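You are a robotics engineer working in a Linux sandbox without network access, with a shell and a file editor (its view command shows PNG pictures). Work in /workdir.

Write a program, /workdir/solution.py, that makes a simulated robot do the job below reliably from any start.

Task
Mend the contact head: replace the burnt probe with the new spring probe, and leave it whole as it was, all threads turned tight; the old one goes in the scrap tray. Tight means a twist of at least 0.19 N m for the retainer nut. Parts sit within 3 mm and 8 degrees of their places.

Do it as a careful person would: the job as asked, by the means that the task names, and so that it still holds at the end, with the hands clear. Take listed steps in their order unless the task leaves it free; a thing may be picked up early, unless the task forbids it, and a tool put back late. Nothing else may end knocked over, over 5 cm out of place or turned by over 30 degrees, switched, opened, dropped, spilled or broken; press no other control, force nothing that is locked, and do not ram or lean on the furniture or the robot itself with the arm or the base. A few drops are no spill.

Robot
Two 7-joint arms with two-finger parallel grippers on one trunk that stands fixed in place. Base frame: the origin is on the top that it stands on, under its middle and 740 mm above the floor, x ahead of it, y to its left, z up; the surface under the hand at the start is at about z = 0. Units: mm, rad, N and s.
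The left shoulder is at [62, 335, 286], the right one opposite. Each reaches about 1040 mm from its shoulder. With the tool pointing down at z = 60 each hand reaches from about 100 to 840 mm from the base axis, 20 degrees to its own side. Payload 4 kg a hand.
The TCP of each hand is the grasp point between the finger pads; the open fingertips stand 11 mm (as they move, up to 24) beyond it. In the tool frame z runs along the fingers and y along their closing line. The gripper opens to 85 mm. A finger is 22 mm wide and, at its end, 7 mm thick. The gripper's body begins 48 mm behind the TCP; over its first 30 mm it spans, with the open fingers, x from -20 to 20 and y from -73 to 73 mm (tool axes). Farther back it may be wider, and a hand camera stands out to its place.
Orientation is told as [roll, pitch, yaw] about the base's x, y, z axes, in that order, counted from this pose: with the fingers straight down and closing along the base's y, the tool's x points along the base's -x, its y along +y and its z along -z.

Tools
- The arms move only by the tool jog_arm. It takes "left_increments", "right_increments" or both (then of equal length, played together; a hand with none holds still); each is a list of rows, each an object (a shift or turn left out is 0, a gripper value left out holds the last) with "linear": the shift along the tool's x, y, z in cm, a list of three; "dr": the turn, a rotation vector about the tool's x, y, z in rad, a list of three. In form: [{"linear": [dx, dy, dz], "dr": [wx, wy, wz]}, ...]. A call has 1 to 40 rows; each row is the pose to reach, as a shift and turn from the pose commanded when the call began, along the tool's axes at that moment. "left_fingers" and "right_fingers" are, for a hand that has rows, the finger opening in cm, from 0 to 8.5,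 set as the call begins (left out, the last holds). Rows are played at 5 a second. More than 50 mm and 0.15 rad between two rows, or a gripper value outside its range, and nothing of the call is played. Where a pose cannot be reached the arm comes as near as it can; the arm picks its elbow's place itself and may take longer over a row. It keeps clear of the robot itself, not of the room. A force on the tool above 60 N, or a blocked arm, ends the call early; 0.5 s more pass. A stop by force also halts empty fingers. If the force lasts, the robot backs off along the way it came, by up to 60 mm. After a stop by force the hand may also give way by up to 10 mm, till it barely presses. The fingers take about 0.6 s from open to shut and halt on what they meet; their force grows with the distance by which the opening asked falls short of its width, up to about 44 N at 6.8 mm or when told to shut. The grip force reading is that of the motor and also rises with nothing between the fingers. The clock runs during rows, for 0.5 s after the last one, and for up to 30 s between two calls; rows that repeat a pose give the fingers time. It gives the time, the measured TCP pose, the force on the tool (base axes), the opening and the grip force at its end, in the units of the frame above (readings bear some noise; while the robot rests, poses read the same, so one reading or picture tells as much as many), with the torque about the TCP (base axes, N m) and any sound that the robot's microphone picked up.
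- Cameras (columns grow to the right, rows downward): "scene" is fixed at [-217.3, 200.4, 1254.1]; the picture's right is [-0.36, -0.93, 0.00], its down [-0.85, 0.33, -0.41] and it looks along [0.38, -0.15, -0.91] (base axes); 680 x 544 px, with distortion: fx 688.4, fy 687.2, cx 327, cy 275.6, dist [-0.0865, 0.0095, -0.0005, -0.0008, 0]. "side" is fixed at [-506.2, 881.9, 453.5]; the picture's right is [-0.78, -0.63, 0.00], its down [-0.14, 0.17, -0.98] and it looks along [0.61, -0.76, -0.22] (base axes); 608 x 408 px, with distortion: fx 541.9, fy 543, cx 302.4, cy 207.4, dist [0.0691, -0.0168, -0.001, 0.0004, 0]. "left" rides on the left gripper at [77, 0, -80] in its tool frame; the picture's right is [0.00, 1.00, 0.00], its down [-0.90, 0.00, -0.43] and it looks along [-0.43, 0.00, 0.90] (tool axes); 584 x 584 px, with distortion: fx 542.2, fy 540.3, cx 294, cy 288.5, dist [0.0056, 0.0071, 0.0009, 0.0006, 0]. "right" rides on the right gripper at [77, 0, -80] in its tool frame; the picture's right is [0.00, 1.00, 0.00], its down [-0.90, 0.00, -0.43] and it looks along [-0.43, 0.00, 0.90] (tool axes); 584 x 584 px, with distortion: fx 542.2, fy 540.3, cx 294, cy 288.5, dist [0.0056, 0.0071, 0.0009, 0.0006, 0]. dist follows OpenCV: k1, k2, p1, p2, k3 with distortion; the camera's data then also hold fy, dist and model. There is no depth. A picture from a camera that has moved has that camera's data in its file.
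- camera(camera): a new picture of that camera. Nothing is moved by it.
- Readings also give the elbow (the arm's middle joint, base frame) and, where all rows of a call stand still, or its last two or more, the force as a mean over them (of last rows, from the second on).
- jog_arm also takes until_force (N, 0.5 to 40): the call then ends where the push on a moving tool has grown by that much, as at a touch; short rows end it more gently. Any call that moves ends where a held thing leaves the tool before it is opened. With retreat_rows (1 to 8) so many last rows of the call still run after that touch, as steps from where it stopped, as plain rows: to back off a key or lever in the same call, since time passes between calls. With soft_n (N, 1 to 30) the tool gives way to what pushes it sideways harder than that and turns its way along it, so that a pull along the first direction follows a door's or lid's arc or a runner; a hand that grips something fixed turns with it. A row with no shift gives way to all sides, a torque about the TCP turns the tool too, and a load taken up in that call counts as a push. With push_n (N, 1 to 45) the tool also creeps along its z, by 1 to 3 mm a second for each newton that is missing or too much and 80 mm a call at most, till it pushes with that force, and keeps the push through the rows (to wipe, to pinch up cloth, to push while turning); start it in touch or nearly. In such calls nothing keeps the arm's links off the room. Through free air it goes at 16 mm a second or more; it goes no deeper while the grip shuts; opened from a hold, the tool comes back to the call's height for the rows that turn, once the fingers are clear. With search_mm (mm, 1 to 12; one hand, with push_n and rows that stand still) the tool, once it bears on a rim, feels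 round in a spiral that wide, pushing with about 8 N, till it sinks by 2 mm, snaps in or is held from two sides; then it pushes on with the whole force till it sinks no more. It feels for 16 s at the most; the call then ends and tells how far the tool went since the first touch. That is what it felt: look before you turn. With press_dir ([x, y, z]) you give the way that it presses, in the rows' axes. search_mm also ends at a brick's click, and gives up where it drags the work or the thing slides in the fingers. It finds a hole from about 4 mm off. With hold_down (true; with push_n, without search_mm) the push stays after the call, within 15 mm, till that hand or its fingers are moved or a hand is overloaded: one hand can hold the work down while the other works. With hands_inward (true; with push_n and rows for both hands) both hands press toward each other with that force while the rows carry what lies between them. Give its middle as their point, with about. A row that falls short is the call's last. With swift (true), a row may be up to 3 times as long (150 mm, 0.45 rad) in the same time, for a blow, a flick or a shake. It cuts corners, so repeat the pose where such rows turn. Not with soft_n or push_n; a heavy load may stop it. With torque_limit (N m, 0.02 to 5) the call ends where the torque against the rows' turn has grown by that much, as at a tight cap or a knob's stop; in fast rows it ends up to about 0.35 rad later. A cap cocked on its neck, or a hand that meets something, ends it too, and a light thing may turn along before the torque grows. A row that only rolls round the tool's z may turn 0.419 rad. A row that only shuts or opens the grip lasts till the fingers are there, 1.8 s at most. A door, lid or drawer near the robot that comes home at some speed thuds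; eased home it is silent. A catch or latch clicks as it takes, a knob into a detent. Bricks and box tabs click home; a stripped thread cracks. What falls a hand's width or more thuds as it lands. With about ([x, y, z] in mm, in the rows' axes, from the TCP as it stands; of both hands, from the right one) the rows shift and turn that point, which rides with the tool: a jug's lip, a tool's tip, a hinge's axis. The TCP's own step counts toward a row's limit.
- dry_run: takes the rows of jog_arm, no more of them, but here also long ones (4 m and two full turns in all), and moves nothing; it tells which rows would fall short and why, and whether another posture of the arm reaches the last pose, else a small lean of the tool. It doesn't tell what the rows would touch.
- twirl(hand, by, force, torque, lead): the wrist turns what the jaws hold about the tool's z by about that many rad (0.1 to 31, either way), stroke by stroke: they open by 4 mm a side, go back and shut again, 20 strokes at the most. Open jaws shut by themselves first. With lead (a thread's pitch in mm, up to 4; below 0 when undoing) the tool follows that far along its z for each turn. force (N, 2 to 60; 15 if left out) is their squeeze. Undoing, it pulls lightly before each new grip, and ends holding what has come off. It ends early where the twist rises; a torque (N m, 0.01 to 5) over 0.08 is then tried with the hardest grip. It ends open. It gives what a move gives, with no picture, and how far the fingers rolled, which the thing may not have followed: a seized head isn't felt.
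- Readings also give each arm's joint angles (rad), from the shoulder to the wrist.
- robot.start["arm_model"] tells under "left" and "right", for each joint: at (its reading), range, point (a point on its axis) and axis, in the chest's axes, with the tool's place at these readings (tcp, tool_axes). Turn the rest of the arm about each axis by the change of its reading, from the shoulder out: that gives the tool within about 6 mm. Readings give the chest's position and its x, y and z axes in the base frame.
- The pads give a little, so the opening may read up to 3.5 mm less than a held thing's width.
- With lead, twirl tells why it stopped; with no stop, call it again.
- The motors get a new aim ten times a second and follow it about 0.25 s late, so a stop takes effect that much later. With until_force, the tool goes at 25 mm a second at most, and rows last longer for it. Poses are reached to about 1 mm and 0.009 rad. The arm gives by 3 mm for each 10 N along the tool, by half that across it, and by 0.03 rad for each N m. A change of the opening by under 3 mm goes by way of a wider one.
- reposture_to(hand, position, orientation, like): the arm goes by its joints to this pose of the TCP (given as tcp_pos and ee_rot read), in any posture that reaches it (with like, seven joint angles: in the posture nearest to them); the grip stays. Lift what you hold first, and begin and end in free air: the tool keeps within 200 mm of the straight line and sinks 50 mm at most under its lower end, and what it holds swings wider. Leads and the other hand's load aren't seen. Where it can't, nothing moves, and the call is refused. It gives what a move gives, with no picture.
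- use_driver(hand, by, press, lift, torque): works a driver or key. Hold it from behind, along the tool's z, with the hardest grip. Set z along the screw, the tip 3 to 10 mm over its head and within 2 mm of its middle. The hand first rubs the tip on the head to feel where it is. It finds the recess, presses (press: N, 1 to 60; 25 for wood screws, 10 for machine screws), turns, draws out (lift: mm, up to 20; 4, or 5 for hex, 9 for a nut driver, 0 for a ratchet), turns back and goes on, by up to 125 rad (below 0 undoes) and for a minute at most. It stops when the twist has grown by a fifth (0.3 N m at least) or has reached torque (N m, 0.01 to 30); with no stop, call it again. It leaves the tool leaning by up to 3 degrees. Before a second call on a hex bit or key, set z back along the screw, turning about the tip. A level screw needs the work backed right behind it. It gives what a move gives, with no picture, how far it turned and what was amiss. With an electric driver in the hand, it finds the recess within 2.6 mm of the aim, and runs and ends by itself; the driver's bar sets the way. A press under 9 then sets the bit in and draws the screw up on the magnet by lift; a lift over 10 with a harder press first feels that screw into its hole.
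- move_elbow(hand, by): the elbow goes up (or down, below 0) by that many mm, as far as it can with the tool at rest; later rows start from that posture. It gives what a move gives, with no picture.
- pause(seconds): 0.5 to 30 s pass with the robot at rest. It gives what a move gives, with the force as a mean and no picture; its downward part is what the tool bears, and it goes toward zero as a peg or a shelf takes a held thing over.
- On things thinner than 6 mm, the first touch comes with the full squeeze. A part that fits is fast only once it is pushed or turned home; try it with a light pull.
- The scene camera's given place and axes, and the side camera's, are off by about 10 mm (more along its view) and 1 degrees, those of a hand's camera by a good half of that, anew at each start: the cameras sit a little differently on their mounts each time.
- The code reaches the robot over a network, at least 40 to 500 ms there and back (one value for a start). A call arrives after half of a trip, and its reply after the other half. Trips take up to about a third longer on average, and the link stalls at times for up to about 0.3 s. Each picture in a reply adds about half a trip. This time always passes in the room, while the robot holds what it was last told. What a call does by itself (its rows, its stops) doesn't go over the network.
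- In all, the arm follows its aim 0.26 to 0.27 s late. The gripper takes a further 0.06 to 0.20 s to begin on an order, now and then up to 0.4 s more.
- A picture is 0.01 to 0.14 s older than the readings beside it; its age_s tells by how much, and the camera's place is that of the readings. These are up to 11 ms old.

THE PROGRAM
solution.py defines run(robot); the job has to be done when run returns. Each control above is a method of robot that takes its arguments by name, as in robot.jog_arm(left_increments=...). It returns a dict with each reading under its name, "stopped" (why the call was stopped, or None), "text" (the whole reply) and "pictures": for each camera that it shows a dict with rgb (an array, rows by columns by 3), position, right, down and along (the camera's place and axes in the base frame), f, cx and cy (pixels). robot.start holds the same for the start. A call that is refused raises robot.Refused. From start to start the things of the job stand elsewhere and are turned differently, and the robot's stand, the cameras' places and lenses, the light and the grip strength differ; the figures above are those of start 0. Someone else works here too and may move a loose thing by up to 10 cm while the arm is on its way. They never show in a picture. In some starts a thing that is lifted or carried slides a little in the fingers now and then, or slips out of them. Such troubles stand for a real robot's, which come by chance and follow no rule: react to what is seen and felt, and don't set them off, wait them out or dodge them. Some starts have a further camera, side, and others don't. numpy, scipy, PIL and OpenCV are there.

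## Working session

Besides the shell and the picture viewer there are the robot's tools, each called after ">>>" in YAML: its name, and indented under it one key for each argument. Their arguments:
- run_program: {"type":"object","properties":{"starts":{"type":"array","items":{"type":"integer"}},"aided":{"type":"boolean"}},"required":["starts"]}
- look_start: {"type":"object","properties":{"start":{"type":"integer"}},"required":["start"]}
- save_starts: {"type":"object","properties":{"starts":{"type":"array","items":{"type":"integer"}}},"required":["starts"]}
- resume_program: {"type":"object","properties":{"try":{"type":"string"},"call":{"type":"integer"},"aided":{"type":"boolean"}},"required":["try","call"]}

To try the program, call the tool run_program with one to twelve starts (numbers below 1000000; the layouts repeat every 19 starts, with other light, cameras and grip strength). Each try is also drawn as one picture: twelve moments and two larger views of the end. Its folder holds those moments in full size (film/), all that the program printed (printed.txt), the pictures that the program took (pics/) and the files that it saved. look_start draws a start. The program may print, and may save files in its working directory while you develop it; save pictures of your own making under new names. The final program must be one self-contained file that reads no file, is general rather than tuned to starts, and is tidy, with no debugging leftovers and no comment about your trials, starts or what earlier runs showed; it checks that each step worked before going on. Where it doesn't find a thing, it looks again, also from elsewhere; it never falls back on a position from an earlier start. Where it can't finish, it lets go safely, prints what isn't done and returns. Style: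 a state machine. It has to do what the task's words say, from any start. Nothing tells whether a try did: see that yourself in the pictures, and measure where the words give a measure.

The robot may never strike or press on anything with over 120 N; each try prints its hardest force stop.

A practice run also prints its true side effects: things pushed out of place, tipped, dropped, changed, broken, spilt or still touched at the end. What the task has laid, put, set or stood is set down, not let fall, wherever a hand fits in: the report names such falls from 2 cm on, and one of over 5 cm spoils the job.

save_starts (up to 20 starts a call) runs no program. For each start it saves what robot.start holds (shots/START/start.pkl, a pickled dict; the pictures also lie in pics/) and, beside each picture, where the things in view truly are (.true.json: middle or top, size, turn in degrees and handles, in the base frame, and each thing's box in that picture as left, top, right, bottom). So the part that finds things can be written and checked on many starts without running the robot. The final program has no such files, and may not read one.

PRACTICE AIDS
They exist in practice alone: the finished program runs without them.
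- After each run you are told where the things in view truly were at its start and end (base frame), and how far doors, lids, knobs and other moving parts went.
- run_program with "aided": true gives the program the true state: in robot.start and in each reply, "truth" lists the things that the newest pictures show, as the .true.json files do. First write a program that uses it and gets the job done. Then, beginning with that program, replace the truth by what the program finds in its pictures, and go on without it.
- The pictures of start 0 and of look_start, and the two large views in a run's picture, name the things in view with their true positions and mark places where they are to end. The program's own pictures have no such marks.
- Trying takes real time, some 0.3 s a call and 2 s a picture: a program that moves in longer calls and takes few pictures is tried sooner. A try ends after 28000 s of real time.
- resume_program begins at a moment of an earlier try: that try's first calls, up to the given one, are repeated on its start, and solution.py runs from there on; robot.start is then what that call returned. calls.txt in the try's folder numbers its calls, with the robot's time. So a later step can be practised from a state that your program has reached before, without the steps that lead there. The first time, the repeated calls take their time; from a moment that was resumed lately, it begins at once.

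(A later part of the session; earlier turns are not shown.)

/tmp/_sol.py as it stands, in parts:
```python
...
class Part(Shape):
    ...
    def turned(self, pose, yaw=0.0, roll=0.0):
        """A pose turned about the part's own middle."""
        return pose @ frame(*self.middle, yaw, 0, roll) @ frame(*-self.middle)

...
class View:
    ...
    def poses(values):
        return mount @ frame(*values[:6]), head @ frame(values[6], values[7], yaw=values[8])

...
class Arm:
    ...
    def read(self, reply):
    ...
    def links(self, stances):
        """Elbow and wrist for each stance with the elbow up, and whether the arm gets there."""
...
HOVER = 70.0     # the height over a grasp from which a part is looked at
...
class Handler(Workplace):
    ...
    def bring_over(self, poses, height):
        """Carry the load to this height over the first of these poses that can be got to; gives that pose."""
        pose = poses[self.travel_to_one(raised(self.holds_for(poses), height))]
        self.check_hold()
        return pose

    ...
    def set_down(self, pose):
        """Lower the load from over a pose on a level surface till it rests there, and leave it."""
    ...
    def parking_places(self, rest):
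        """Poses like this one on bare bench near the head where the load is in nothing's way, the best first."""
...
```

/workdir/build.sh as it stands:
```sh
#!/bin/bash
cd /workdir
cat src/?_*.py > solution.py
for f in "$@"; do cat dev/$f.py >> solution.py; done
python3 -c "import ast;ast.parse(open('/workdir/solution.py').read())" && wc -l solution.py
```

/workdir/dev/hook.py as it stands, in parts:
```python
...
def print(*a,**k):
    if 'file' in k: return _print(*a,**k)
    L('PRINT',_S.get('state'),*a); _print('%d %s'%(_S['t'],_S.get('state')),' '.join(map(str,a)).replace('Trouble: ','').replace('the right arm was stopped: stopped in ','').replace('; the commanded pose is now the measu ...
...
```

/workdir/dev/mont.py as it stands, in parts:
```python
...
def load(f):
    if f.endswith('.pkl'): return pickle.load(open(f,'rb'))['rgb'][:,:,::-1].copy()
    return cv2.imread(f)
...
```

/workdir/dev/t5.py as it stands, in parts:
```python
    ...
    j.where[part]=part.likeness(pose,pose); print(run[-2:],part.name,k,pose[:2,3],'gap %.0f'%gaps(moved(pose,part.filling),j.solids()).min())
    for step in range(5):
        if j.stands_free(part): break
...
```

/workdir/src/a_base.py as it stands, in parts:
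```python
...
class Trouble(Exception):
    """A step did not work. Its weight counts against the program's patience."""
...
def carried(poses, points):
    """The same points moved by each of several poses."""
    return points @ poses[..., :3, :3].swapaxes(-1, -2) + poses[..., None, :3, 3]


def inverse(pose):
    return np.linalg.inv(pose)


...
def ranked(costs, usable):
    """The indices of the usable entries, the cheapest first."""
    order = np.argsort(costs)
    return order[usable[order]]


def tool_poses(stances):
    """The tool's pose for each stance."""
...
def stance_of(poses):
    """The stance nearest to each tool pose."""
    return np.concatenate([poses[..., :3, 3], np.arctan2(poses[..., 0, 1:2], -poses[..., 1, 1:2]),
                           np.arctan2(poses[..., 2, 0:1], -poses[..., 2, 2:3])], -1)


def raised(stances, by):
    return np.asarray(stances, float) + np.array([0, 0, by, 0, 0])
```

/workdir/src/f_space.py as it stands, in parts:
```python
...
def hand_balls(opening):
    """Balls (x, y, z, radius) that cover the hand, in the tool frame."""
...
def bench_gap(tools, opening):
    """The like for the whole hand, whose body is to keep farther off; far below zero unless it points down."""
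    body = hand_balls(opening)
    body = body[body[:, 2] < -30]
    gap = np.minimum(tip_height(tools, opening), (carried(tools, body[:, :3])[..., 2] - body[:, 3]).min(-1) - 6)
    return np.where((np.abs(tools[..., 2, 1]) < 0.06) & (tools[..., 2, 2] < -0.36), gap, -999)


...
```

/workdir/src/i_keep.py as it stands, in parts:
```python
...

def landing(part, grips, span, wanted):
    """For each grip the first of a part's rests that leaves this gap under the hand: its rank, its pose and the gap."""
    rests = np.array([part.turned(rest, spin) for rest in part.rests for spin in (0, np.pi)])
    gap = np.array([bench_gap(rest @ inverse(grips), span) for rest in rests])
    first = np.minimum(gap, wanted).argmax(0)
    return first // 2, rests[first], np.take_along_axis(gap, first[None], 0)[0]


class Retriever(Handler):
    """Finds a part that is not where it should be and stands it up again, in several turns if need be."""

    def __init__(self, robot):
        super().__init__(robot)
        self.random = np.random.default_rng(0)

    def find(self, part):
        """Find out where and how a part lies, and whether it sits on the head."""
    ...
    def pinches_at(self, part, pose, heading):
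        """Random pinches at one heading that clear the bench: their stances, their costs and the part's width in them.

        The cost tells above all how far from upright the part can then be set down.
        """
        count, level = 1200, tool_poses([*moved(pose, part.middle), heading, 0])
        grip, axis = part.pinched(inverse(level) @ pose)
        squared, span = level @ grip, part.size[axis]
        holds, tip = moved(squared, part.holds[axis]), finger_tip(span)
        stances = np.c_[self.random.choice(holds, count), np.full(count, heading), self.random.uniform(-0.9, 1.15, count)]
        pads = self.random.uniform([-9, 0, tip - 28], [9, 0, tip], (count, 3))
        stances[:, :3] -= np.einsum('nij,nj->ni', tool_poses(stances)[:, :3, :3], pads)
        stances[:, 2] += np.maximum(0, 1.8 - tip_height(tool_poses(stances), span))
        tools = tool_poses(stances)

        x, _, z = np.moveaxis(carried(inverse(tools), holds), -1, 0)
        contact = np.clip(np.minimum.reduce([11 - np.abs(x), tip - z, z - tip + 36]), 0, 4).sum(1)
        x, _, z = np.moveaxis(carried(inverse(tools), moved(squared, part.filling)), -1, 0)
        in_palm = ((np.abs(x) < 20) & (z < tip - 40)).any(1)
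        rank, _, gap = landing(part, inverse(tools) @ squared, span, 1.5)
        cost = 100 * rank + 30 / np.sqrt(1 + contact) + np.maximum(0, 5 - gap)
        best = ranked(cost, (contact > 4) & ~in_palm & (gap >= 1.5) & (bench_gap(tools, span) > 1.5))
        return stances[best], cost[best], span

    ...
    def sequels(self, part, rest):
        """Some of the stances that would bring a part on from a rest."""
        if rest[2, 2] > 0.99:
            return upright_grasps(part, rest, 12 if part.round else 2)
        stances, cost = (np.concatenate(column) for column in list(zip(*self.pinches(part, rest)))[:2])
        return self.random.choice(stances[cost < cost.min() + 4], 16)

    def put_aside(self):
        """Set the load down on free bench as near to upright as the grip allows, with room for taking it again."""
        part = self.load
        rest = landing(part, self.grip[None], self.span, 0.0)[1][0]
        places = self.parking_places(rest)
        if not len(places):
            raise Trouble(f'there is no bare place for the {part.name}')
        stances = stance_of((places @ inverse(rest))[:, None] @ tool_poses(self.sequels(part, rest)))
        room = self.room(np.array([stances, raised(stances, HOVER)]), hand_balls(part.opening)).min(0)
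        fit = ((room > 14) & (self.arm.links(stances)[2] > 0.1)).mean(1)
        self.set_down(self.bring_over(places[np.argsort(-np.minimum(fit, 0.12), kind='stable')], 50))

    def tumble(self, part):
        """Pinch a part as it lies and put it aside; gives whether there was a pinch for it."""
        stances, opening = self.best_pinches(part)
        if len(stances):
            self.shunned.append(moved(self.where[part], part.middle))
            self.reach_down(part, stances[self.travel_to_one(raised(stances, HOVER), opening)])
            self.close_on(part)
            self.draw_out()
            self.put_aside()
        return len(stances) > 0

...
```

```bash
cd /workdir && python3 - <<'EOF'
def sub(f,a,b):
    s=open(f).read(); assert s.count(a)==1,(f,a,s.count(a)); open(f,'w').write(s.replace(a,b))
s=open('src/i_keep.py').read()
a=s.index('def landing'); b=s.index('class Retriever')
s=s[:a]+'''def landings(part, grips, span):
    """A part's rests, the nearest to upright first, and for each grip and rest the gap that stays under the hand."""
    rests = np.array([part.turned(rest, spin) for rest in part.rests for spin in (0, np.pi)])
    tools = rests @ inverse(grips)[..., None, :, :]
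    return rests, np.where(np.abs(stance_of(tools)[..., 4]) < 0.92, bench_gap(tools, span), -999)


'''+s[b:]
s=s.replace('''        rank, _, gap = landing(part, inverse(tools) @ squared, span, 1.5)
        cost = 100 * rank + 30 / np.sqrt(1 + contact) + np.maximum(0, 5 - gap)
''','''        gap = landings(part, inverse(tools) @ squared, span)[1]
        rank = (gap > 1.5).argmax(1)
        gap = gap[np.arange(count), rank]
        cost = 100 * (rank // 2) + 30 / np.sqrt(1 + contact) + np.maximum(0, 5 - gap)
''').replace("(gap >= 1.5)","(gap > 1.5)").replace("stances[cost < cost.min() + 4], 16)","stances[cost < cost.min() + 15], 24)")
a=s.index('    def put_aside'); b=s.index('    def tumble')
s=s[:a]+'''    def put_aside(self):
        """Set the load down on free bench as near to upright as the grip allows, with room for taking it again."""
        part, choices = self.load, []
        rests, gap = landings(part, self.grip, self.span)
        for rest in rests[gap >= min(0.0, gap.max())]:
            places = self.parking_places(rest)
            stances = stance_of((places @ inverse(rest))[:, None] @ tool_poses(self.sequels(part, rest)))
            room = self.room(np.array([stances, raised(stances, HOVER)]), hand_balls(part.opening)).min(0)
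            fit = ((room > 14) & (self.arm.links(stances)[2] > 0.1)).mean(1)
            if fit.any():
                choices = places[ranked(-np.minimum(fit, 0.2), fit > 0)]
                break
            choices = choices if len(choices) else places
        if not len(choices):
            raise Trouble(f'there is no bare place for the {part.name}')
        self.set_down(self.bring_over(choices, 50))

'''+s[b:]
open('src/i_keep.py','w').write(s)
sub('src/a_base.py',"order = np.argsort(costs)","order = np.argsort(costs, kind='stable')")
sub('src/a_base.py',"    return points @ poses[..., :3, :3].swapaxes(-1, -2) + poses[..., None, :3, 3]","    return np.tensordot(poses[..., :3, :], np.c_[points, np.ones(len(points))], (-1, -1)).swapaxes(-1, -2)")
EOF
(python3 dev/t5.py 012_start39 0 > /tmp/a.txt 2>&1 &  python3 dev/t5.py 012_start43 0 > /tmp/b.txt 2>&1; wait); cat /tmp/a.txt /tmp/b.txt; ls runs
```

```text
39 new probe 1 [ 76.7  266.93] gap -5
   n 53 [106.74 249.21  27.2    2.61   0.73] 34.0 -> [164.37 104.31 107.3    2.61  -0.75] up [0. 0. 1.] 8s
39 nut 1 [170.37 278.03] gap -6
   n 394 [158.65 274.79  31.7    0.27  -0.15] 46.0 -> [108.08 147.52 101.7    0.27  -0.18] up [-0.92  0.    0.39] 7s
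   n 572 [ 97.32 144.55  28.07   0.27   0.36] 46.0 -> [173.41  98.79 100.78   2.63  -0.76] up [0. 0. 1.] 6s
39 nut 2 [198.47  96.97] gap -6
   n 293 [213.85  99.74  32.     0.18   0.15] 46.0 -> [145.4   76.34 100.49   2.53   0.46] up [1. 0. 0.] 8s
   n 739 [131.57  85.94  27.1    2.53  -0.71] 46.0 -> [133.73 138.42 102.39   0.96  -0.31] up [0.92 0.   0.39] 12s
   n 553 [134.55 139.6   29.     0.96  -0.26] 46.0 -> [208.87 339.83  99.4    2.53   0.87] up [0. 0. 1.] 5s
39 nut 3 [139.61 198.18] gap -6
   n 76 [139.61 184.32  27.06   4.71  -0.72] 46.0 -> [ 317.26 -275.64   97.4    -0.79   -0.67] up [-0.  0. -1.] 17s
   n 351 [ 320.81 -266.07   27.37    0.     -0.67] 46.0 -> [344.05 421.81  96.67  -1.57  -0.77] up [-0.  0. -1.] 12s
   n 255 [333.13 424.98  24.47   0.79   0.96] 46.0 -> [137.06  66.83  97.67  -0.79  -0.61] up [-1.  0.  0.] 10s
   n 506 [115.52  88.37  27.04   2.36  -0.72] 46.0 -> [174.76  83.1  102.71   2.36  -0.25] up [0.92 0.   0.39] 7s
   n 691 [172.79  85.07  28.     2.36  -0.33] 46.0 -> [118.1  156.21  97.77   0.79  -0.27] up [0.92 0.   0.39] 6s
39 guard 1 [344.84  62.19] gap -20
   n 90 [364.7   84.84 132.27   0.85  -0.09] 62.0 -> [160.55  81.15 202.31  -0.72   0.09] up [-1.  0.  0.] 3s
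   n 134 [159.19  82.35 137.31   5.56  -0.81] 62.0 -> [182.79  23.25 209.97   0.07  -0.68] up [-1.  0.  0.] 6s
   n 129 [183.18  23.27 133.16   0.07  -0.81] 62.0 -> [194.71 298.84 203.    -0.72  -0.84] up [-1.  0.  0.] 6s
   n 90 [197.13 296.72 133.48   2.42   0.8 ] 62.0 -> [178.06  25.16 123.09   1.64  -0.76] up [0. 0. 1.] 3s
39 guard 2 [174.47 309.44] gap -20
   n 181 [245.87 303.81  24.33   0.37   0.02] 84.0 -> [ 332.62 -293.     94.69   -0.42   -0.09] up [0. 1. 0.] 3s
   n 281 [ 338.31 -295.52   23.04   -0.42   -0.66] 84.0 -> [190.58 403.46  93.    -1.2   -0.68] up [0. 1. 0.] 4s
   n 257 [190.07 404.78  23.03   1.94   0.67] 84.0 -> [165.81   3.13 215.78  -0.42  -0.72] up [1. 0. 0.] 3s
   n 98 [172.3   23.14 134.01   1.15  -0.72] 62.0 -> [136.7  126.12 209.74  -0.42  -0.68] up [1. 0. 0.] 5s
   n 126 [149.32 120.54 128.08  -0.42  -0.83] 62.0 -> [182.52  67.75 199.23  -0.42  -0.68] up [1. 0. 0.] 5s
39 guard 3 [224.35  -9.95] gap -20
   n 219 [193.01  -0.11  58.04   5.98  -0.66] 62.0 -> [173.61 488.22 129.27  -1.09  -0.68] up [ 0.  0. -1.] 4s
   n 70 [209.67 419.09  51.6    2.05   0.86] 62.0 -> [ 188.13 -207.82  200.11    2.05   -0.88] up [-1.  0.  0.] 3s
   n 43 [ 208.   -245.9   138.19    5.19   -0.84] 62.0 -> [170.39   6.87 198.38   1.27  -0.74] up [-1.  0.  0.] 5s
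   n 102 [170.74   8.01 135.59   1.27  -0.81] 62.0 -> [179.96  70.94 203.86  -0.3   -0.84] up [-1.  0.  0.] 5s
   n 116 [180.87  70.66 134.85   5.98  -0.89] 62.0 -> [148.53 122.78 205.31   0.48  -0.81] up [-1.  0.  0.] 5s
43 new probe 1 [ 76.65 -96.37] gap -5
   n 111 [  95.07 -110.41   26.21    1.04   -0.16] 68.0 -> [ 274.73 -397.41   95.02   -0.53   -0.19] up [1. 0. 0.] 6s
   n 102 [ 271.53 -408.35   26.61   -2.1    -0.79] 34.0 -> [ 635.73 -352.97  105.12    1.04    0.79] up [0. 0. 1.] 4s
43 nut 1 [ 342.67 -138.61] gap -6
   n 116 [ 334.87 -140.88   32.62    0.28   -0.3 ] 46.0 -> [ 456.78 -251.11  101.77   -1.29   -0.33] up [-0.92  0.    0.39] 6s
   n 659 [ 451.4  -232.62   28.02    5.      0.34] 46.0 -> [ 394.36 -497.01  101.12   -1.29   -0.83] up [0. 0. 1.] 5s
43 nut 2 [ 198.42 -266.33] gap -6
   n 3 [ 213.81 -286.86   26.36    4.89   -0.8 ] 45.0 -> [ 228.74 -387.27  100.64   -1.39   -0.82] up [1. 0. 0.] 6s
   n 306 [ 243.74 -370.22   26.92    0.18   -0.74] 46.0 -> [ 648.97 -324.79   98.34    1.75    0.9 ] up [0. 0. 1.] 5s
43 nut 3 [ 139.56 -165.11] gap -6
   n 289 [ 144.68 -152.76   27.33    1.18   -0.68] 46.0 -> [ 614.78 -476.97   95.38    1.18    0.88] up [1. 0. 0.] 13s
   n 960 [ 627.37 -446.57   27.33    1.18   -0.68] 46.0 -> [ 639.13 -335.94   99.74    1.96    0.8 ] up [0. 0. 1.] 4s
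43 guard 1 [255.62 -65.53] gap -20
   n 141 [301.74 -84.96 136.87   5.88  -0.89] 62.0 -> [ 572.79 -541.45  122.85    1.17    0.91] up [0. 0. 1.] 3s
43 guard 2 [ 215.   -402.83] gap -20
   n 187 [ 296.13 -395.82   31.93    5.98   -0.65] 84.0 -> [ 579.33 -332.84  209.78    1.27    0.91] up [-1.  0.  0.] 4s
   n 29 [ 558.02 -314.69   52.42    2.84   -0.76] 62.0 -> [ 590.75 -530.33  124.16    1.27    0.74] up [0. 0. 1.] 4s
43 guard 3 [ 251.67 -353.96] gap -20
   n 63 [ 271.74 -341.05   68.35    0.57   -0.66] 62.0 -> [ 526.16 -531.28  164.12   -1.78    0.88] up [1. 0. 0.] 3s
   n 147 [ 516.08 -577.73  138.09   -1.78   -0.77] 62.0 -> [ 607.3  -524.68  114.41    1.36    0.9 ] up [0. 0. 1.] 3s
002_start9
003_start9
004_start9
005_start9
006_start9
007_start7
008_start9
009_start13
009_start5
009_start9
010_start19
010_start20
010_start21
010_start22
010_start24
010_start25
010_start27
010_start30
010_start31
010_start33
010_start34
010_start35
011_start19
011_start28
012_start39
012_start40
012_start41
012_start42
012_start43
012_start44
012_start45
012_start46
012_start48
012_start49
012_start53
012_start54
013_start57
013_start58
013_start59
013_start60
013_start61
013_start62
013_start63
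013_start64
013_start65
013_start66
013_start67
013_start68
```

```bash
cd /workdir && python3 - <<'EOF'
s=open('src/i_keep.py').read()
a=s.index('    def put_aside'); b=s.index('    def tumble')
s=s[:a]+'''    def put_aside(self):
        """Set the load down on free bench as near to upright as the grip allows, with room for taking it again."""
        part = self.load
        rests, gap = landings(part, self.grip, self.span)
        for rest in rests[gap >= min(0.0, gap.max())]:
            places = self.parking_places(rest)
            if len(places):
                stances = stance_of((places @ inverse(rest))[:, None] @ tool_poses(self.sequels(part, rest)))
                room = self.room(np.array([stances, raised(stances, HOVER)]), hand_balls(part.opening)).min(0)
                fit = np.minimum(((room > 14) & (self.arm.links(stances)[2] > 0.1)).mean(1), 0.2)
                return self.set_down(self.bring_over(places[np.argsort(-fit, kind='stable')], 50))
        raise Trouble(f'there is no bare place for the {part.name}')

'''+s[b:]
open('src/i_keep.py','w').write(s)
EOF
sed -i 's/range(5)/range(7)/' dev/t5.py
(python3 dev/t5.py 012_start39 0 > /tmp/a.txt 2>&1 &  python3 dev/t5.py 012_start41 0 > /tmp/b.txt 2>&1; wait); cat /tmp/a.txt /tmp/b.txt; python3 -c "
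import pickle;s=pickle.load(open('shots/0/start.pkl','rb'));print(s['arm_model']['right']['range'])"; ./build.sh hook
```

```text
39 new probe 1 [ 76.7  266.93] gap -5
   n 53 [106.74 249.21  27.2    2.61   0.73] 34.0 -> [164.37 104.31 107.3    2.61  -0.75] up [0. 0. 1.] 10s
39 nut 1 [170.37 278.03] gap -6
   n 394 [158.65 274.79  31.7    0.27  -0.15] 46.0 -> [108.08 147.52 101.7    0.27  -0.18] up [-0.92  0.    0.39] 8s
   n 572 [ 97.32 144.55  28.07   0.27   0.36] 46.0 -> [173.41  98.79 100.78   2.63  -0.76] up [0. 0. 1.] 7s
39 nut 2 [198.47  96.97] gap -6
   n 293 [213.85  99.74  32.     0.18   0.15] 46.0 -> [187.5  342.17  98.88   2.53   0.87] up [0.92 0.   0.39] 5s
   n 452 [183.41 345.02  31.86   2.53   0.33] 46.0 -> [131.29 127.66 101.15   2.53   0.57] up [0.92 0.   0.39] 6s
   n 796 [117.75 137.07  28.02   2.53  -0.34] 46.0 -> [208.39 394.18  99.6    2.53   0.81] up [0. 0. 1.] 6s
   n 235 [200.04 402.09  30.98   1.57   0.26] 46.0 -> [163.86  76.01 102.16   2.36   0.24] up [0. 0. 1.] 19s
39 nut 3 [139.61 198.18] gap -6
   n 76 [139.61 184.32  27.06   4.71  -0.72] 46.0 -> [161.88 292.01  95.52  -3.14   0.9 ] up [1. 0. 0.] 15s
   n 303 [145.53 292.01  32.43   0.    -0.36] 46.0 -> [120.56  83.33  99.02   2.36  -0.75] up [-0.92  0.    0.39] 7s
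   n 505 [137.38  66.51  28.13   2.36   0.41] 46.0 -> [163.85  31.67 100.82   1.57  -0.8 ] up [0. 0. 1.] 5s
39 guard 1 [344.84  62.19] gap -20
   n 90 [364.7   84.84 132.27   0.85  -0.09] 62.0 -> [160.55  81.15 202.31  -0.72   0.09] up [-1.  0.  0.] 4s
   n 134 [159.19  82.35 137.31   5.56  -0.81] 62.0 -> [196.39 337.86 119.99   2.42   0.89] up [0. 0. 1.] 3s
   n 80 [185.32 347.57  50.83   2.42   0.4 ] 62.0 -> [210.22 -36.66 117.82   2.42   0.26] up [0. 0. 1.] 3s
39 guard 2 [174.47 309.44] gap -20
   n 181 [245.87 303.81  24.33   0.37   0.02] 84.0 -> [ 332.62 -293.     94.69   -0.42   -0.09] up [0. 1. 0.] 4s
   n 281 [ 338.31 -295.52   23.04   -0.42   -0.66] 84.0 -> [184.75 344.78 216.49   2.73   0.89] up [1. 0. 0.] 5s
   n 198 [182.82 345.63 144.11   2.73   0.9 ] 84.0 -> [115.69 168.26 215.67  -2.77   0.91] up [1. 0. 0.] 4s
   n 63 [111.32 162.41 131.14   1.94   0.14] 62.0 -> [186.23 110.07 210.26   2.73   0.24] up [1. 0. 0.] 4s
   n 153 [163.72 120.03 137.64   2.73  -0.69] 62.0 -> [203.61 416.28 118.2    1.94   0.9 ] up [0. 0. 1.] 3s
   n 92 [204.54 413.9   47.22   1.94   0.32] 62.0 -> [199.83 -24.51 122.33   1.94   0.34] up [0. 0. 1.] 3s
39 guard 3 [224.35  -9.95] gap -20
   n 219 [193.01  -0.11  58.04   5.98  -0.66] 62.0 -> [190.96 301.52 124.7    2.84   0.89] up [-1.  0.  0.] 2s
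   n 58 [186.91 302.8  133.81   2.84   0.87] 62.0 -> [202.77 105.43 209.61   2.84   0.89] up [-1.  0.  0.] 3s
   n 172 [160.6  118.68 132.44   2.84  -0.72] 62.0 -> [191.86 328.66 120.38   2.05   0.76] up [0. 0. 1.] 3s
   n 76 [190.06 332.12  48.4    2.05   0.21] 62.0 -> [210.41 -14.73 118.1    2.05   0.26] up [0. 0. 1.] 2s
41 new probe 1 [ 602.58 -108.22] gap -5
   n 267 [ 606.88 -107.08   27.52    0.26    0.17] 34.0 -> [ 537.48 -145.77   98.03   -0.53    0.03] up [1. 0. 0.] 7s
   n 800 [ 557.33 -157.33   27.69   -0.53   -0.66] 34.0 -> [ 683.6  -139.21  100.93    1.83    0.92] up [0. 0. 1.] 5s
41 nut 1 [622.85  84.5 ] gap -6
   n 85 [612.57  81.83  31.03  -1.29   0.08] 45.0 -> [ 603.04 -134.59  101.73   -0.5    -0.03] up [-0.92  0.    0.39] 9s
   n 773 [ 594.61 -129.96   28.07    5.78    0.36] 46.0 -> [ 662.71 -127.34  101.12   -1.29   -0.83] up [0. 0. 1.] 7s
41 nut 2 [ 714.32 -185.4 ] gap -6
   n 787 [ 710.82 -215.62   25.79    1.46    0.86] 46.0 -> [ 615.1  -129.66   99.79   -0.9    -0.79] up [0. 0. 1.] 7s
41 nut 3 [419.75  57.99] gap -6
   n 113 [414.36  44.97  26.94   4.32  -0.73] 46.0 -> [ 648.06 -240.67   95.49    1.96    0.86] up [1. 0. 0.] 17s
   n 954 [ 635.67 -210.76   27.42    1.96   -0.66] 46.0 -> [ 629.98 -132.55   99.37    1.96    0.92] up [0. 0. 1.] 7s
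41 guard 1 [748.08 -97.5 ] gap -20
   n 72 [ 714.83 -130.69  132.73    0.78    0.66] 62.0 -> [ 485.99 -214.28  120.74   -0.79   -0.88] up [0. 0. 1.] 5s
41 guard 2 [ 495.19 -179.72] gap -20
   n 590 [ 574.33 -172.09   23.78    5.98   -0.65] 84.0 -> [ 623.14 -139.17  214.82    1.27    0.92] up [-1.  0.  0.] 5s
   n 99 [ 597.17 -127.8   127.9    -0.3     0.72] 62.0 -> [ 469.76 -173.68  121.61   -0.3    -0.8 ] up [0. 0. 1.] 4s
41 guard 3 [ 688.56 -118.  ] gap -20
   TROUBLE there is no clear way for the hand
[[-3.05433, 3.05433], [-2.19911, 2.19911], [-3.05433, 3.05433], [0.03491, 2.53073], [-3.05433, 3.05433], [-2.04204, 2.04204], [-3.05433, 3.05433]]
2028 solution.py
```

>>> run_program:
  starts: [69,70,71,72]
  aided: true

```text
start 69: the program ran to its end; ended at 1064 s after 340 calls; force stops 0; side effects: none; picture: runs/014_start69/film.png
truly, at the start (base frame, mm): spring probe middle [290.0, 82.0, 55.0], turned -90.0 degrees; spring probe middle [290.0, 56.0, 55.0], turned -90.0 degrees; spring probe middle [213.0, 268.0, 23.0], turned 100.0 degrees; spring probe middle [290.0, -22.0, 55.0], turned -90.0 degrees; probe retainer middle [290.0, 30.0, 67.0], turned -90.0 degrees; retainer nut middle [290.0, 30.0, 83.0], turned -90.0 degrees; probe guard middle [290.0, 30.0, 71.0], turned -90.0 degrees; burnt probe middle [290.0, 4.0, 55.0], turned -90.0 degrees; scrap tray top [310.0, -220.0, 4.0], turned -90.0 degrees; leaflet middle [511.0, -79.0, 133.0], turned -98.0 degrees; scrap tray middle [310.0, -220.0, 15.0], turned -90.0 degrees; spares block middle [290.0, 240.0, 8.0], turned -90.0 degrees
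truly, at the end (base frame, mm): spring probe middle [290.0, 82.0, 55.0], turned -90.0 degrees; spring probe middle [290.0, 56.0, 55.0], turned -90.0 degrees; spring probe middle [290.0, 4.0, 55.0], turned 106.0 degrees; spring probe middle [290.0, -22.0, 55.0], turned -90.0 degrees; probe retainer middle [290.0, 30.0, 67.0], turned -90.0 degrees; retainer nut middle [290.0, 30.0, 83.0], turned 30.0 degrees; probe guard middle [290.0, 30.0, 71.0], turned -90.0 degrees; burnt probe middle [308.0, -233.0, 27.0], turned -129.0 degrees; scrap tray top [310.0, -220.0, 4.0], turned -90.0 degrees; spares block middle [290.0, 240.0, 8.0], turned -90.0 degrees; leaflet middle [511.0, -79.0, 133.0], turned -98.0 degrees; scrap tray middle [310.0, -220.0, 15.0], turned -90.0 degrees
910 fit_guard the guard does not go into its place.
end withdraw 1064.3 340 tumbles 0 nudges 0 cpu 42

start 70: the program ran to its end; ended at 1111 s after 384 calls; force stops 0; side effects: none; picture: runs/014_start70/film.png
truly, at the start (base frame, mm): spring probe middle [190.0, 82.0, 55.0], turned -90.0 degrees; spring probe middle [190.0, 56.0, 55.0], turned -90.0 degrees; spring probe middle [286.0, 175.0, 23.0], turned -156.0 degrees; spring probe middle [190.0, -22.0, 55.0], turned -90.0 degrees; probe retainer middle [190.0, 30.0, 67.0], turned -90.0 degrees; retainer nut middle [190.0, 30.0, 83.0], turned -90.0 degrees; probe guard middle [190.0, 30.0, 71.0], turned -90.0 degrees; burnt probe middle [190.0, 4.0, 55.0], turned -90.0 degrees; scrap tray top [210.0, -220.0, 4.0], turned -90.0 degrees; leaflet middle [479.0, -21.0, 133.0], turned -89.0 degrees; scrap tray middle [210.0, -220.0, 15.0], turned -90.0 degrees; spares block middle [190.0, 240.0, 8.0], turned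 -90.0 degrees
truly, at the end (base frame, mm): spring probe middle [190.0, 82.0, 55.0], turned -90.0 degrees; spring probe middle [190.0, 56.0, 55.0], turned -90.0 degrees; spring probe middle [190.0, 4.0, 55.0], turned -137.0 degrees; spring probe middle [190.0, -22.0, 55.0], turned -90.0 degrees; probe retainer middle [190.0, 31.0, 67.0], turned -90.0 degrees; retainer nut middle [190.0, 30.0, 83.0], turned 63.0 degrees; probe guard middle [190.0, 30.0, 71.0], turned 90.0 degrees; burnt probe middle [225.0, -246.0, 10.0], turned -146.0 degrees; scrap tray top [210.0, -220.0, 4.0], turned -90.0 degrees; spares block middle [190.0, 240.0, 8.0], turned -90.0 degrees; leaflet middle [479.0, -21.0, 133.0], turned -89.0 degrees; scrap tray middle [210.0, -220.0, 15.0], turned -90.0 degrees
642 fit_retainer the retainer does not go into its place.
652 recover row 12 (right hand): the held thing left the tool.
961 fit_guard the guard is not where it should be.
end withdraw 1111.3 384 tumbles 0 nudges 0 cpu 53

start 71: the program ran to its end; ended at 3075 s after 1233 calls; force stops 0; side effects: none; picture: runs/014_start71/film.png
truly, at the start (base frame, mm): spring probe middle [290.0, 182.0, 55.0], turned -90.0 degrees; spring probe middle [290.0, 156.0, 55.0], turned -90.0 degrees; spring probe middle [197.0, 127.0, 23.0], turned -30.0 degrees; spring probe middle [290.0, 78.0, 55.0], turned -90.0 degrees; probe retainer middle [290.0, 130.0, 67.0], turned -90.0 degrees; retainer nut middle [290.0, 130.0, 83.0], turned -90.0 degrees; probe guard middle [290.0, 130.0, 71.0], turned -90.0 degrees; burnt probe middle [290.0, 104.0, 55.0], turned -90.0 degrees; scrap tray top [310.0, -120.0, 4.0], turned -90.0 degrees; leaflet middle [538.0, 230.0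, 133.0], turned -76.0 degrees; spares block middle [290.0, 340.0, 8.0], turned -90.0 degrees; scrap tray middle [310.0, -120.0, 15.0], turned -90.0 degrees
truly, at the end (base frame, mm): spring probe middle [290.0, 182.0, 55.0], turned -90.0 degrees; spring probe middle [290.0, 156.0, 55.0], turned -90.0 degrees; spring probe middle [197.0, 127.0, 23.0], turned -30.0 degrees; spring probe middle [290.0, 78.0, 55.0], turned -90.0 degrees; probe retainer middle [200.0, 274.0, 5.0], turned -90.0 degrees; retainer nut middle [182.0, 22.0, 12.0], turned -77.0 degrees; probe guard middle [396.0, 76.0, 31.0], turned -90.0 degrees; burnt probe middle [89.0, 131.0, 23.0], turned -102.0 degrees; scrap tray top [310.0, -120.0, 4.0], turned -90.0 degrees; spares block middle [290.0, 340.0, 8.0], turned -90.0 degrees
470 scrap_burnt_probe the burnt probe did not come to rest where it should.
605 scrap_burnt_probe the burnt probe did not come to rest where it should.
741 scrap_burnt_probe the burnt probe did not come to rest where it should.
867 scrap_burnt_probe the burnt probe did not come to rest where it should.
997 scrap_burnt_probe the burnt probe did not come to rest where it should.
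1128 scrap_burnt_probe the burnt probe did not come to rest where it should.
1256 scrap_burnt_probe the burnt probe did not come to rest where it should.
1388 scrap_burnt_probe the burnt probe did not come to rest where it should.
1513 scrap_burnt_probe the burnt probe did not come to rest where it should.
1642 scrap_burnt_probe the burnt probe did not come to rest where it should.
1777 scrap_burnt_probe the burnt probe did not come to rest where it should.
1917 scrap_burnt_probe the burnt probe did not come to rest where it should.
2056 scrap_burnt_probe the burnt probe did not come to rest where it should.
2188 scrap_burnt_probe the burnt probe did not come to rest where it should.
2326 scrap_burnt_probe the burnt probe did not come to rest where it should.
2485 scrap_burnt_probe the burnt probe did not come to rest where it should.
2625 scrap_burnt_probe the burnt probe did not come to rest where it should.
2759 scrap_burnt_probe the burnt probe did not come to rest where it should.
2905 scrap_burnt_probe the burnt probe did not come to rest where it should.
3040 scrap_burnt_probe the burnt probe did not come to rest where it should.
3075 give_up Not done: scrap burnt probe, fit new probe, fit retainer, fit nut, tighten nut, fit guard, withdraw
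end give_up 3075.3 1233 tumbles 0 nudges 0 cpu 303

start 72: the program ran to its end; ended at 1138 s after 425 calls; force stops 0; side effects: none; picture: runs/014_start72/film.png
truly, at the start (base frame, mm): spring probe middle [418.0, -10.0, 55.0], turned 0.0 degrees; spring probe middle [444.0, -10.0, 55.0], turned 0.0 degrees; spring probe middle [388.0, -148.0, 23.0], turned -3.0 degrees; spring probe middle [522.0, -10.0, 55.0], turned 0.0 degrees; probe retainer middle [470.0, -10.0, 67.0], turned 0.0 degrees; retainer nut middle [470.0, -10.0, 83.0], turned 0.0 degrees; probe guard middle [470.0, -10.0, 71.0], turned 0.0 degrees; burnt probe middle [496.0, -10.0, 55.0], turned 0.0 degrees; scrap tray top [720.0, 10.0, 4.0], turned 0.0 degrees; leaflet middle [401.0, 166.0, 133.0], turned -4.0 degrees; spares block middle [260.0, -10.0, 8.0], turned 0.0 degrees
truly, at the end (base frame, mm): spring probe middle [418.0, -10.0, 55.0], turned 0.0 degrees; spring probe middle [444.0, -10.0, 55.0], turned 0.0 degrees; spring probe middle [388.0, -148.0, 23.0], turned -3.0 degrees; spring probe middle [522.0, -10.0, 55.0], turned 0.0 degrees; probe retainer middle [487.0, -298.0, 5.0], turned 0.0 degrees; retainer nut middle [534.0, -209.0, 12.0], turned 91.0 degrees; probe guard middle [560.0, -136.0, 31.0], turned 0.0 degrees; burnt probe middle [722.0, -119.0, 23.0], turned 56.0 degrees; scrap tray top [720.0, 10.0, 4.0], turned 0.0 degrees
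333 remove_nut the right arm was stopped: stopped (right hand): the held thing left the tool.
474 scrap_burnt_probe the burnt probe did not come to rest where it should.
706 recover the burnt probe is not to be seen.
923 recover the burnt probe is not to be seen.
1132 recover the burnt probe is not to be seen.
1138 give_up Not done: scrap burnt probe, fit new probe, fit retainer, fit nut, tighten nut, fit guard, withdraw
end give_up 1138.1 425 tumbles 0 nudges 0 cpu 96
```

```bash
cd /workdir && awk '$1>=395 && $1<=500' runs/014_start71/log.txt | cut -c1-260
```

```text
 397.3    #96 jog_arm {'n': 27, 'until_force': 3} [200.1, 273.2, 26.0] [ 1.57 -0.  ] IN[ 0.3 -0.1 -0.2] tilt 0 w 24.0 F [-0.9, -1.5, 0.7] Mz -0.01 q [ 1.02 -0.07  0.18] ['stopped in row 11 (right hand): the force on the tool changed by as much as was asked; th
 399.9    #98 jog_arm {'n': 1, 'fingers': 4.6} [200.2, 273.3, 26.0] [ 1.57 -0.  ]  w 46.6 F [0.2, -0.5, 0.1] Mz 0.01 q [ 1.02 -0.07  0.18] 
 403.6    #100 jog_arm {'n': 7} [200.0, 273.6, 96.8] [ 1.57 -0.  ]  w 46.6 F [0.8, -0.1, -0.4] Mz 0.0 q [ 0.93 -0.08  0.19] 
 404.9   look #102 [200.   273.6   96.6    1.57  -0.  ]
 404.9   confirm retainer ok ([200.0, 273.7, 5.0], 90, 0) share 1.00 TRUE ([200.0, 274.0, 5.0], -90.0, 0, [0.0, 10.0])
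 404.9 STATE find_burnt_probe (share 1.00)
 409.7    #103 jog_arm {'n': 15, 'fingers': 8.5} [300.0, 129.9, 150.2] [0. 0.]  w 85.4 F [-0.5, -0.6, 0.1] Mz -0.01 q [ 0.64  0.29 -0.92] 
 411.1   look #105 [300.   129.9  150.1    0.01   0.  ]
 411.1   brass [0.87 0.   0.87 0.85]
 411.1 STATE scrap_burnt_probe (share 1.00)
 416.5    #106 jog_arm {'n': 18, 'fingers': 8.5} [299.6, -147.9, 335.7] [1.2  0.44]  w 85.4 F [1.6, 0.0, 0.4] Mz 0.02 q [-0.25 -0.21  1.14] 
 417.8   look #108 [ 299.9  -148.    335.7     1.2     0.44]
 417.8   spot scrap tray True [ 309.91 -120.61    0.     90.07] score 0.98 share 1.00 TRUE ([310.0, -120.0, 15.0], -90.0, 0, [0.0, 30.0])
 422.1    #109 jog_arm {'n': 12, 'fingers': 3.4} [290.5, 103.6, 144.1] [1.57 0.  ]  w 34.2 F [-0.4, -0.3, 0.6] Mz 0.0 q [ 0.61 -0.27  0.33] 
 423.2    #110 jog_arm {'n': 1} [290.6, 103.6, 144.3] [1.57 0.  ]  w 34.2 F [0.9, -0.8, 0.1] Mz 0.03 q [ 0.61 -0.27  0.33] 
 428.7    #112 jog_arm {'n': 16, 'until_force': 6} [289.6, 104.6, 74.1] [1.57 0.  ]  w 34.2 F [-1.2, 0.6, 0.5] Mz -0.04 q [ 0.72 -0.24  0.3 ] 
 431.5    #114 jog_arm {'n': 3} [290.4, 104.3, 74.1] [1.57 0.  ]  w 34.2 F [-0.4, 0.2, -0.2] Mz 0.0 q [ 0.72 -0.24  0.3 ] 
 434.4    #116 jog_arm {'n': 1, 'fingers': 0.0} [290.3, 104.3, 74.0] [1.57 0.  ]  w 12.0 F [-0.7, 0.0, -1.0] Mz -0.01 q [ 0.72 -0.24  0.3 ] 
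 439.7    #118 jog_arm {'n': 15, 'until_force': 20} [290.7, 102.5, 126.8] [1.57 0.  ] IN[-0.1 -0.7 -0.2] tilt 0 w 12.0 F [0.6, -0.1, -0.3] Mz 0.04 q [ 0.63 -0.27  0.32] 
 441.3    #119 jog_arm {'n': 4} [291.8, 103.6, 139.6] [1.57 0.  ] IN[-0.2  0.2 -0.4] tilt 0 w 12.0 F [0.3, 0.1, 0.3] Mz 0.0 q [ 0.62 -0.27  0.33] 
 444.8    #120 jog_arm {'n': 12} [311.0, -123.2, 95.4] [0.79 0.01] IN[ 0.5 -0.1  0.4] tilt 0 w 12.0 F [0.2, -0.3, -0.2] Mz 0.0 q [ 0.4  -0.08  0.05] 
 446.2   look #122 [ 310.9  -123.2    95.2     0.79    0.01]
 446.2   spot scrap tray False [ 309.91 -120.61    0.     90.07] score 0.82 share 0.28 TRUE ([310.0, -120.0, 15.0], -90.0, 0, [0.0, 30.0])
 450.5    #123 jog_arm {'n': 13} [299.8, -149.0, 336.2] [1.2  0.44] IN[ 0.1  0.4 -0.2] tilt 25 w 12.0 F [0.6, -0.5, -0.4] Mz 0.01 q [-0.25  0.05  1.03] 
 451.9   look #125 [ 299.9  -149.    336.      1.2     0.44]
 451.9   spot scrap tray True [ 310.29 -120.11    0.     90.08] score 0.96 share 0.88 TRUE ([310.0, -120.0, 15.0], -90.0, 0, [0.0, 30.0])
 461.8    #126 jog_arm {'n': 40, 'until_force': 4} [299.7, -147.5, 137.1] [1.2  0.44] IN[-0.3  0.6 -0.4] tilt 25 w 12.0 F [-0.1, 0.4, -0.6] Mz -0.03 q [ 0.19 -0.48  1.83] 
 468.6    #127 jog_arm {'n': 18, 'until_force': 4} [302.3, -147.5, 119.3] [1.2  0.44] IN[ 0.4 -0.1  0. ] tilt 25 w 12.0 F [0.8, -0.6, -0.4] Mz 0.0 q [ 0.8  -1.5  -0.75] ['right hand out of reach, approached as far as the arm can: row 5 (row 5: joint 4 at its e
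 470.9    #128 jog_arm {'n': 27, 'until_force': 3} [304.3, -147.3, 110.9] [1.2  0.43] IN[0.1 0.  0.5] tilt 24 w 12.0 F [0.0, 0.2, -0.6] Mz 0.01 q [ 0.86 -1.5  -0.8 ] ['right hand out of reach, approached as far as the arm can: row 7 (row 7: joint 4 at its end 
 470.9 PRINT scrap_burnt_probe Trouble: the burnt probe did not come to rest where it should.
 470.9 STATE recover (share 0.88)
 474.0    #130 jog_arm {'n': 4, 'until_force': 20} [303.8, -147.0, 116.8] [1.2  0.43] IN[-0.3 -0.4  0.2] tilt 24 w 12.0 F [0.4, -0.1, -1.0] Mz 0.0 q [ 0.84 -1.52 -0.76] 
 475.7    #131 jog_arm {'n': 4} [303.9, -147.3, 129.9] [1.2  0.43] IN[-0.1 -0.6  0.4] tilt 24 w 12.0 F [-0.6, -0.6, -0.4] Mz 0.0 q [ 0.83 -1.59 -0.68] 
 482.0    #132 jog_arm {'n': 17} [90.6, 129.6, 94.9] [1.2  0.01] IN[-0.5 -0.2 -0.1] tilt 1 w 12.0 F [-0.3, -0.3, 0.0] Mz 0.02 q [ 0.95 -1.15 -1.11] 
 484.8    #133 move_elbow {'hand': 'right', 'by': 200} [90.5, 130.2, 95.2] [1.2  0.01] IN[-0.1 -0.2  0.2] tilt 1 w 12.0 F [-0.9, -0.4, -0.2] Mz -0.02 q [ 0.63 -0.27 -0.48] ['right hand out of reach, approached as far as the arm can: row 1']
 487.6    #134 jog_arm {'n': 10, 'until_force': 4} [90.1, 130.0, 57.2] [1.2  0.01] IN[0.3 0.1 0.2] tilt 1 w 12.0 F [-0.1, 0.3, -0.2] Mz 0.01 q [ 0.7  -0.24 -0.51] 
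 491.1    #135 jog_arm {'n': 27, 'until_force': 3} [90.6, 130.2, 42.0] [1.2  0.01] IN[-0.1 -0.3  0. ] tilt 1 w 12.0 F [0.1, -0.3, 0.3] Mz -0.01 q [ 0.73 -0.23 -0.51] ['stopped in row 13 (right hand): the force on the tool changed by as much as was asked; the c
 493.8    #137 jog_arm {'n': 1, 'fingers': 3.4} [90.6, 130.3, 41.9] [1.2  0.01]  w 34.5 F [1.1, 0.4, -0.1] Mz -0.01 q [ 0.73 -0.23 -0.51] 
 497.4    #139 jog_arm {'n': 7} [91.7, 130.3, 111.9] [1.2  0.01]  w 34.5 F [-0.5, 0.2, -0.3] Mz 0.01 q [ 0.6  -0.28 -0.47] 
 499.3    #140 jog_arm {'n': 5} [91.8, 128.9, 219.9] [1.2  0.01]  w 34.5 F [0.0, 0.2, 1.2] Mz 0.0 q [ 0.45 -0.32 -0.43] 
```

```bash
cd /workdir && awk '$1>=850 && $1<=1000' runs/014_start69/log.txt | cut -c1-300
```

```text
 856.7    #256 jog_arm {'n': 40, 'until_force': 5} [290.0, 31.9, 106.5] [ 1.57 -0.  ] IN[-1.4 -0.   6.6] tilt 0 w 39.9 F [0.5, 3.0, 0.4] Mz 0.07 q [ 0.58 -0.39  0.29] ['heard: snap', 'stopped in row 40 (right hand): the force on the tool changed by as much as was asked; the commanded pose now lies o
 875.3    #258 jog_arm {'n': 3, 'push_n': 8, 'search_mm': 4} [290.1, 31.5, 106.3] [1.57 0.03] IN[-2.2  0.   6.3] tilt 0 w 39.9 F [-0.7, -2.2, 6.9] Mz 0.34 q [ 0.57 -0.41  0.3 ] ['the right tool went since the first touch: [0.1, -0.4, -0.2]']
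 876.5    #259 jog_arm {'n': 11, 'until_force': 5} [290.0, 31.5, 106.3] [1.57 0.03] IN[-2.2  0.1  6.3] tilt 0 w 39.9 F [-0.8, 0.0, 0.6] Mz 0.32 q [ 0.57 -0.41  0.3 ] ['stopped in row 3 (right hand): the force on the tool changed by as much as was asked; the commanded pose now lies on the']
 877.7    #260 pause {'seconds': 0.5} [290.0, 31.5, 106.3] [1.57 0.03] IN[-2.2  0.1  6.3] tilt 0 w 39.9 F [-0.2, -2.4, 0.5] Mz 0.25 q [ 0.57 -0.41  0.3 ] 
 895.0    #261 jog_arm {'n': 3, 'push_n': 8, 'search_mm': 4} [290.0, 31.7, 106.1] [1.56 0.02] IN[-2.   0.2  6.2] tilt 0 w 39.9 F [0.3, 2.3, 5.1] Mz 0.84 q [ 0.57 -0.4   0.29] ['the right tool went since the first touch: [0.0, 0.2, -0.2]']
 896.3    #262 jog_arm {'n': 11, 'until_force': 5} [290.0, 31.7, 106.1] [1.56 0.02] IN[-2.   0.2  6.2] tilt 0 w 39.9 F [0.3, 0.5, 1.4] Mz 0.07 q [ 0.57 -0.4   0.29] ['stopped in row 3 (right hand): the force on the tool changed by as much as was asked; the commanded pose now lies on the']
 910.7    #264 jog_arm {'n': 3, 'push_n': 8, 'search_mm': 4} [289.9, 31.2, 106.0] [1.59 0.03] IN[-1.9  0.1  6. ] tilt 0 w 39.9 F [-0.5, -0.7, -0.6] Mz 0.02 q [ 0.57 -0.41  0.31] ['the right tool went since the first touch: [0.0, -0.4, -0.3]', 'heard: pop', 'stopped in row 3 (right hand): it sank and
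 910.7 PRINT fit_guard Trouble: the guard does not go into its place.
 910.7 STATE recover (share 1.00)
 911.9    #265 pause {'seconds': 0.5} [289.9, 31.6, 106.1] [1.59 0.03] IN[-2.3  0.1  6.1] tilt 0 w 39.9 F [-0.1, 0.6, 0.6] Mz -0.04 q [ 0.57 -0.41  0.3 ] ['heard: snap']
 915.8    #266 jog_arm {'n': 16, 'until_force': 20} [288.8, 31.7, 160.2] [1.59 0.03] IN[-2.3  0.2  5.2] tilt 0 w 39.9 F [-0.9, -0.3, -0.9] Mz -0.02 q [ 0.48 -0.46  0.35] ['heard: pop']
 917.4    #267 jog_arm {'n': 4} [289.9, 31.3, 174.9] [1.59 0.03] IN[-2.   0.   5.9] tilt 0 w 39.9 F [-0.5, 0.0, -1.2] Mz 0.0 q [ 0.46 -0.47  0.37] 
 921.5    #268 jog_arm {'n': 12} [163.2, 83.0, 109.7] [1.59 0.  ] IN[-2.6 -0.3  5.8] tilt 2 w 39.9 F [0.2, -0.5, -0.3] Mz 0.01 q [ 0.57 -0.42 -0.03] 
 924.2    #269 jog_arm {'n': 10, 'until_force': 4} [164.4, 83.3, 70.4] [1.59 0.  ] IN[-1.9 -0.4  5.5] tilt 2 w 39.9 F [0.9, 0.4, -0.7] Mz -0.01 q [ 0.64 -0.38 -0.07] 
 925.8    #270 jog_arm {'n': 27, 'until_force': 3} [163.3, 83.1, 68.0] [1.59 0.  ] IN[-1.7 -0.3  6.1] tilt 2 w 39.9 F [0.1, 0.6, -0.9] Mz -0.01 q [ 0.65 -0.38 -0.07] ['stopped in row 4 (right hand): the force on the tool changed by as much as was asked; the commanded pose now lies on the']
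 928.1    #272 jog_arm {'n': 1, 'fingers': 6.2} [163.4, 83.3, 68.1] [1.59 0.  ]  w 62.6 F [-0.2, -0.6, 0.3] Mz -0.03 q [ 0.65 -0.38 -0.07] 
 931.4    #274 jog_arm {'n': 7} [163.6, 83.8, 139.1] [1.59 0.  ]  w 62.6 F [0.0, 0.1, 0.2] Mz 0.0 q [ 0.53 -0.45 -0.01] 
 933.2    #275 jog_arm {'n': 5} [163.1, 81.5, 221.5] [1.59 0.  ]  w 61.9 F [0.3, 0.3, -0.1] Mz 0.01 q [ 0.41 -0.5   0.06] 
 935.2    #276 jog_arm {'n': 6, 'fingers': 8.5} [153.8, 55.7, 324.1] [1.33 0.44]  w 85.4 F [-0.6, 0.6, 0.5] Mz 0.02 q [-0.07 -0.51  0.07] 
 936.2    #277 move_elbow {'hand': 'right', 'by': 200} [153.9, 55.7, 324.1] [1.33 0.44]  w 85.4 F [0.3, -0.4, 0.0] Mz -0.01 q [-0.07 -0.51  0.07] ['right hand out of reach, approached as far as the arm can: row 1']
 937.4   look #279 [153.9   55.7  324.2    1.33   0.44]
 937.4   match guard 1 ([163.6, 82.2, 31.0], -89, 0) 0.98
 942.7    #280 jog_arm {'n': 18, 'fingers': 8.5} [242.0, 29.5, 224.5] [-0.62 -0.15]  w 85.4 F [0.3, 0.2, 0.1] Mz -0.02 q [ 0.33 -0.32 -1.64] 
 943.9   look #282 [242.1   29.4  224.3   -0.62  -0.15]
 947.5    #283 jog_arm {'n': 12, 'fingers': 8.5} [236.2, 145.2, 224.2] [ 0.67 -0.15]  w 85.4 F [0.5, 0.6, 0.3] Mz -0.02 q [ 0.7  -0.58 -0.74] 
 949.2    #284 move_elbow {'hand': 'right', 'by': 200} [236.1, 145.1, 224.4] [ 0.67 -0.15]  w 85.4 F [-0.6, 0.3, -0.6] Mz 0.0 q [ 0.64 -0.2  -0.57] ['right hand out of reach, approached as far as the arm can: row 1']
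 950.4   look #286 [236.1  145.1  224.2    0.67  -0.15]
 954.6    #287 jog_arm {'n': 15, 'fingers': 8.5} [95.9, 149.2, 222.4] [ 2.32 -0.15]  w 85.4 F [-0.7, -0.3, 0.3] Mz -0.02 q [ 0.62 -0.57  0.48] 
 955.9    #288 move_elbow {'hand': 'right', 'by': 200} [95.9, 149.3, 222.5] [ 2.32 -0.15]  w 85.4 F [-0.9, 0.8, 0.4] Mz -0.02 q [ 0.6  -0.45  0.53] ['right hand out of reach, approached as far as the arm can: row 1']
 957.1   look #290 [ 96.   149.3  222.5    2.32  -0.15]
 959.7    #291 jog_arm {'n': 7, 'fingers': 8.5} [70.3, 99.0, 224.4] [ 2.93 -0.15]  w 85.4 F [0.2, 0.3, -0.1] Mz 0.01 q [ 0.47 -0.62  0.95] 
 961.1    #292 move_elbow {'hand': 'right', 'by': 200} [70.2, 99.0, 224.4] [ 2.92 -0.15]  w 85.4 F [1.0, 0.4, 0.0] Mz 0.05 q [ 0.43 -0.42  1.03] ['right hand out of reach, approached as far as the arm can: row 1']
 962.3   look #294 [ 70.2   99.1  224.2    2.92  -0.15]
 962.3   match guard 5 ([163.4, 81.7, 31.0], 91, 0) 0.9
 962.3   LOCATE guard ok ([163.4, 81.7, 31.0], 91, 0) TRUE ([164.0, 82.0, 31.0], -89.0, 0, [0.0, 62.0])
 973.7    #295 jog_arm {'n': 13, 'fingers': 0.0} [164.2, 81.6, 155.7] [ 1.6 -0. ]  w 0.0 F [0.0, -0.6, 0.6] Mz 0.02 q [ 0.45 -0.1   0.23] 
 977.2    #296 jog_arm {'n': 14, 'until_force': 4} [163.5, 81.4, 98.7] [ 1.6 -0. ]  w 0.0 F [0.2, -0.4, 0.4] Mz 0.02 q [ 0.55 -0.1   0.21] 
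 980.2    #297 jog_arm {'n': 19, 'until_force': 3} [162.7, 81.9, 85.9] [ 1.6 -0. ]  w 0.0 F [0.1, 0.4, 0.8] Mz 0.0 q [ 0.58 -0.1   0.2 ] ['stopped in row 11 (right hand): the force on the tool changed by as much as was asked; the commanded pose now lies on th']
 983.5    #299 jog_arm {'n': 7} [163.2, 82.4, 157.3] [ 1.6 -0. ]  w 0.0 F [0.2, 0.1, 0.6] Mz -0.02 q [ 0.45 -0.12  0.21] 
 983.5   feel_top 61.7
 983.5 STATE fit_guard (share 0.90)
 985.0    #300 jog_arm {'n': 3, 'fingers': 6.2} [163.5, 82.2, 132.5] [ 1.6 -0. ]  w 62.7 F [-0.4, 0.3, -0.2] Mz -0.02 q [ 0.49 -0.12  0.21] 
 986.2   look #302 [163.5  82.2 132.5   1.6  -0. ]
 986.2   match guard 1 ([163.8, 81.6, 31.0], -89, 0) 0.99
 986.2   confirm guard ok ([163.4, 81.7, 31.0], -89, 0) share 0.99 TRUE ([163.0, 82.0, 31.0], -89.0, 0, [0.0, 62.0])
 987.7    #303 jog_arm {'n': 1} [163.5, 82.2, 132.5] [ 1.6 -0. ]  w 62.7 F [0.3, 0.6, -0.4] Mz 0.01 q [ 0.49 -0.12  0.21] 
 990.2    #305 jog_arm {'n': 3} [163.2, 82.2, 129.8] [ 1.6 -0. ]  w 62.7 F [1.0, -0.5, 0.1] Mz 0.03 q [ 0.5  -0.12  0.21] 
 995.6    #307 jog_arm {'n': 17, 'until_force': 6} [163.8, 81.0, 58.7] [ 1.6 -0. ]  w 62.7 F [-0.8, 0.1, 0.6] Mz -0.02 q [ 0.63 -0.1   0.18] 
 998.1    #309 jog_arm {'n': 3} [163.0, 82.5, 60.8] [ 1.6 -0. ]  w 62.7 F [0.0, -0.2, -0.8] Mz -0.02 q [ 0.63 -0.1   0.18] 
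```

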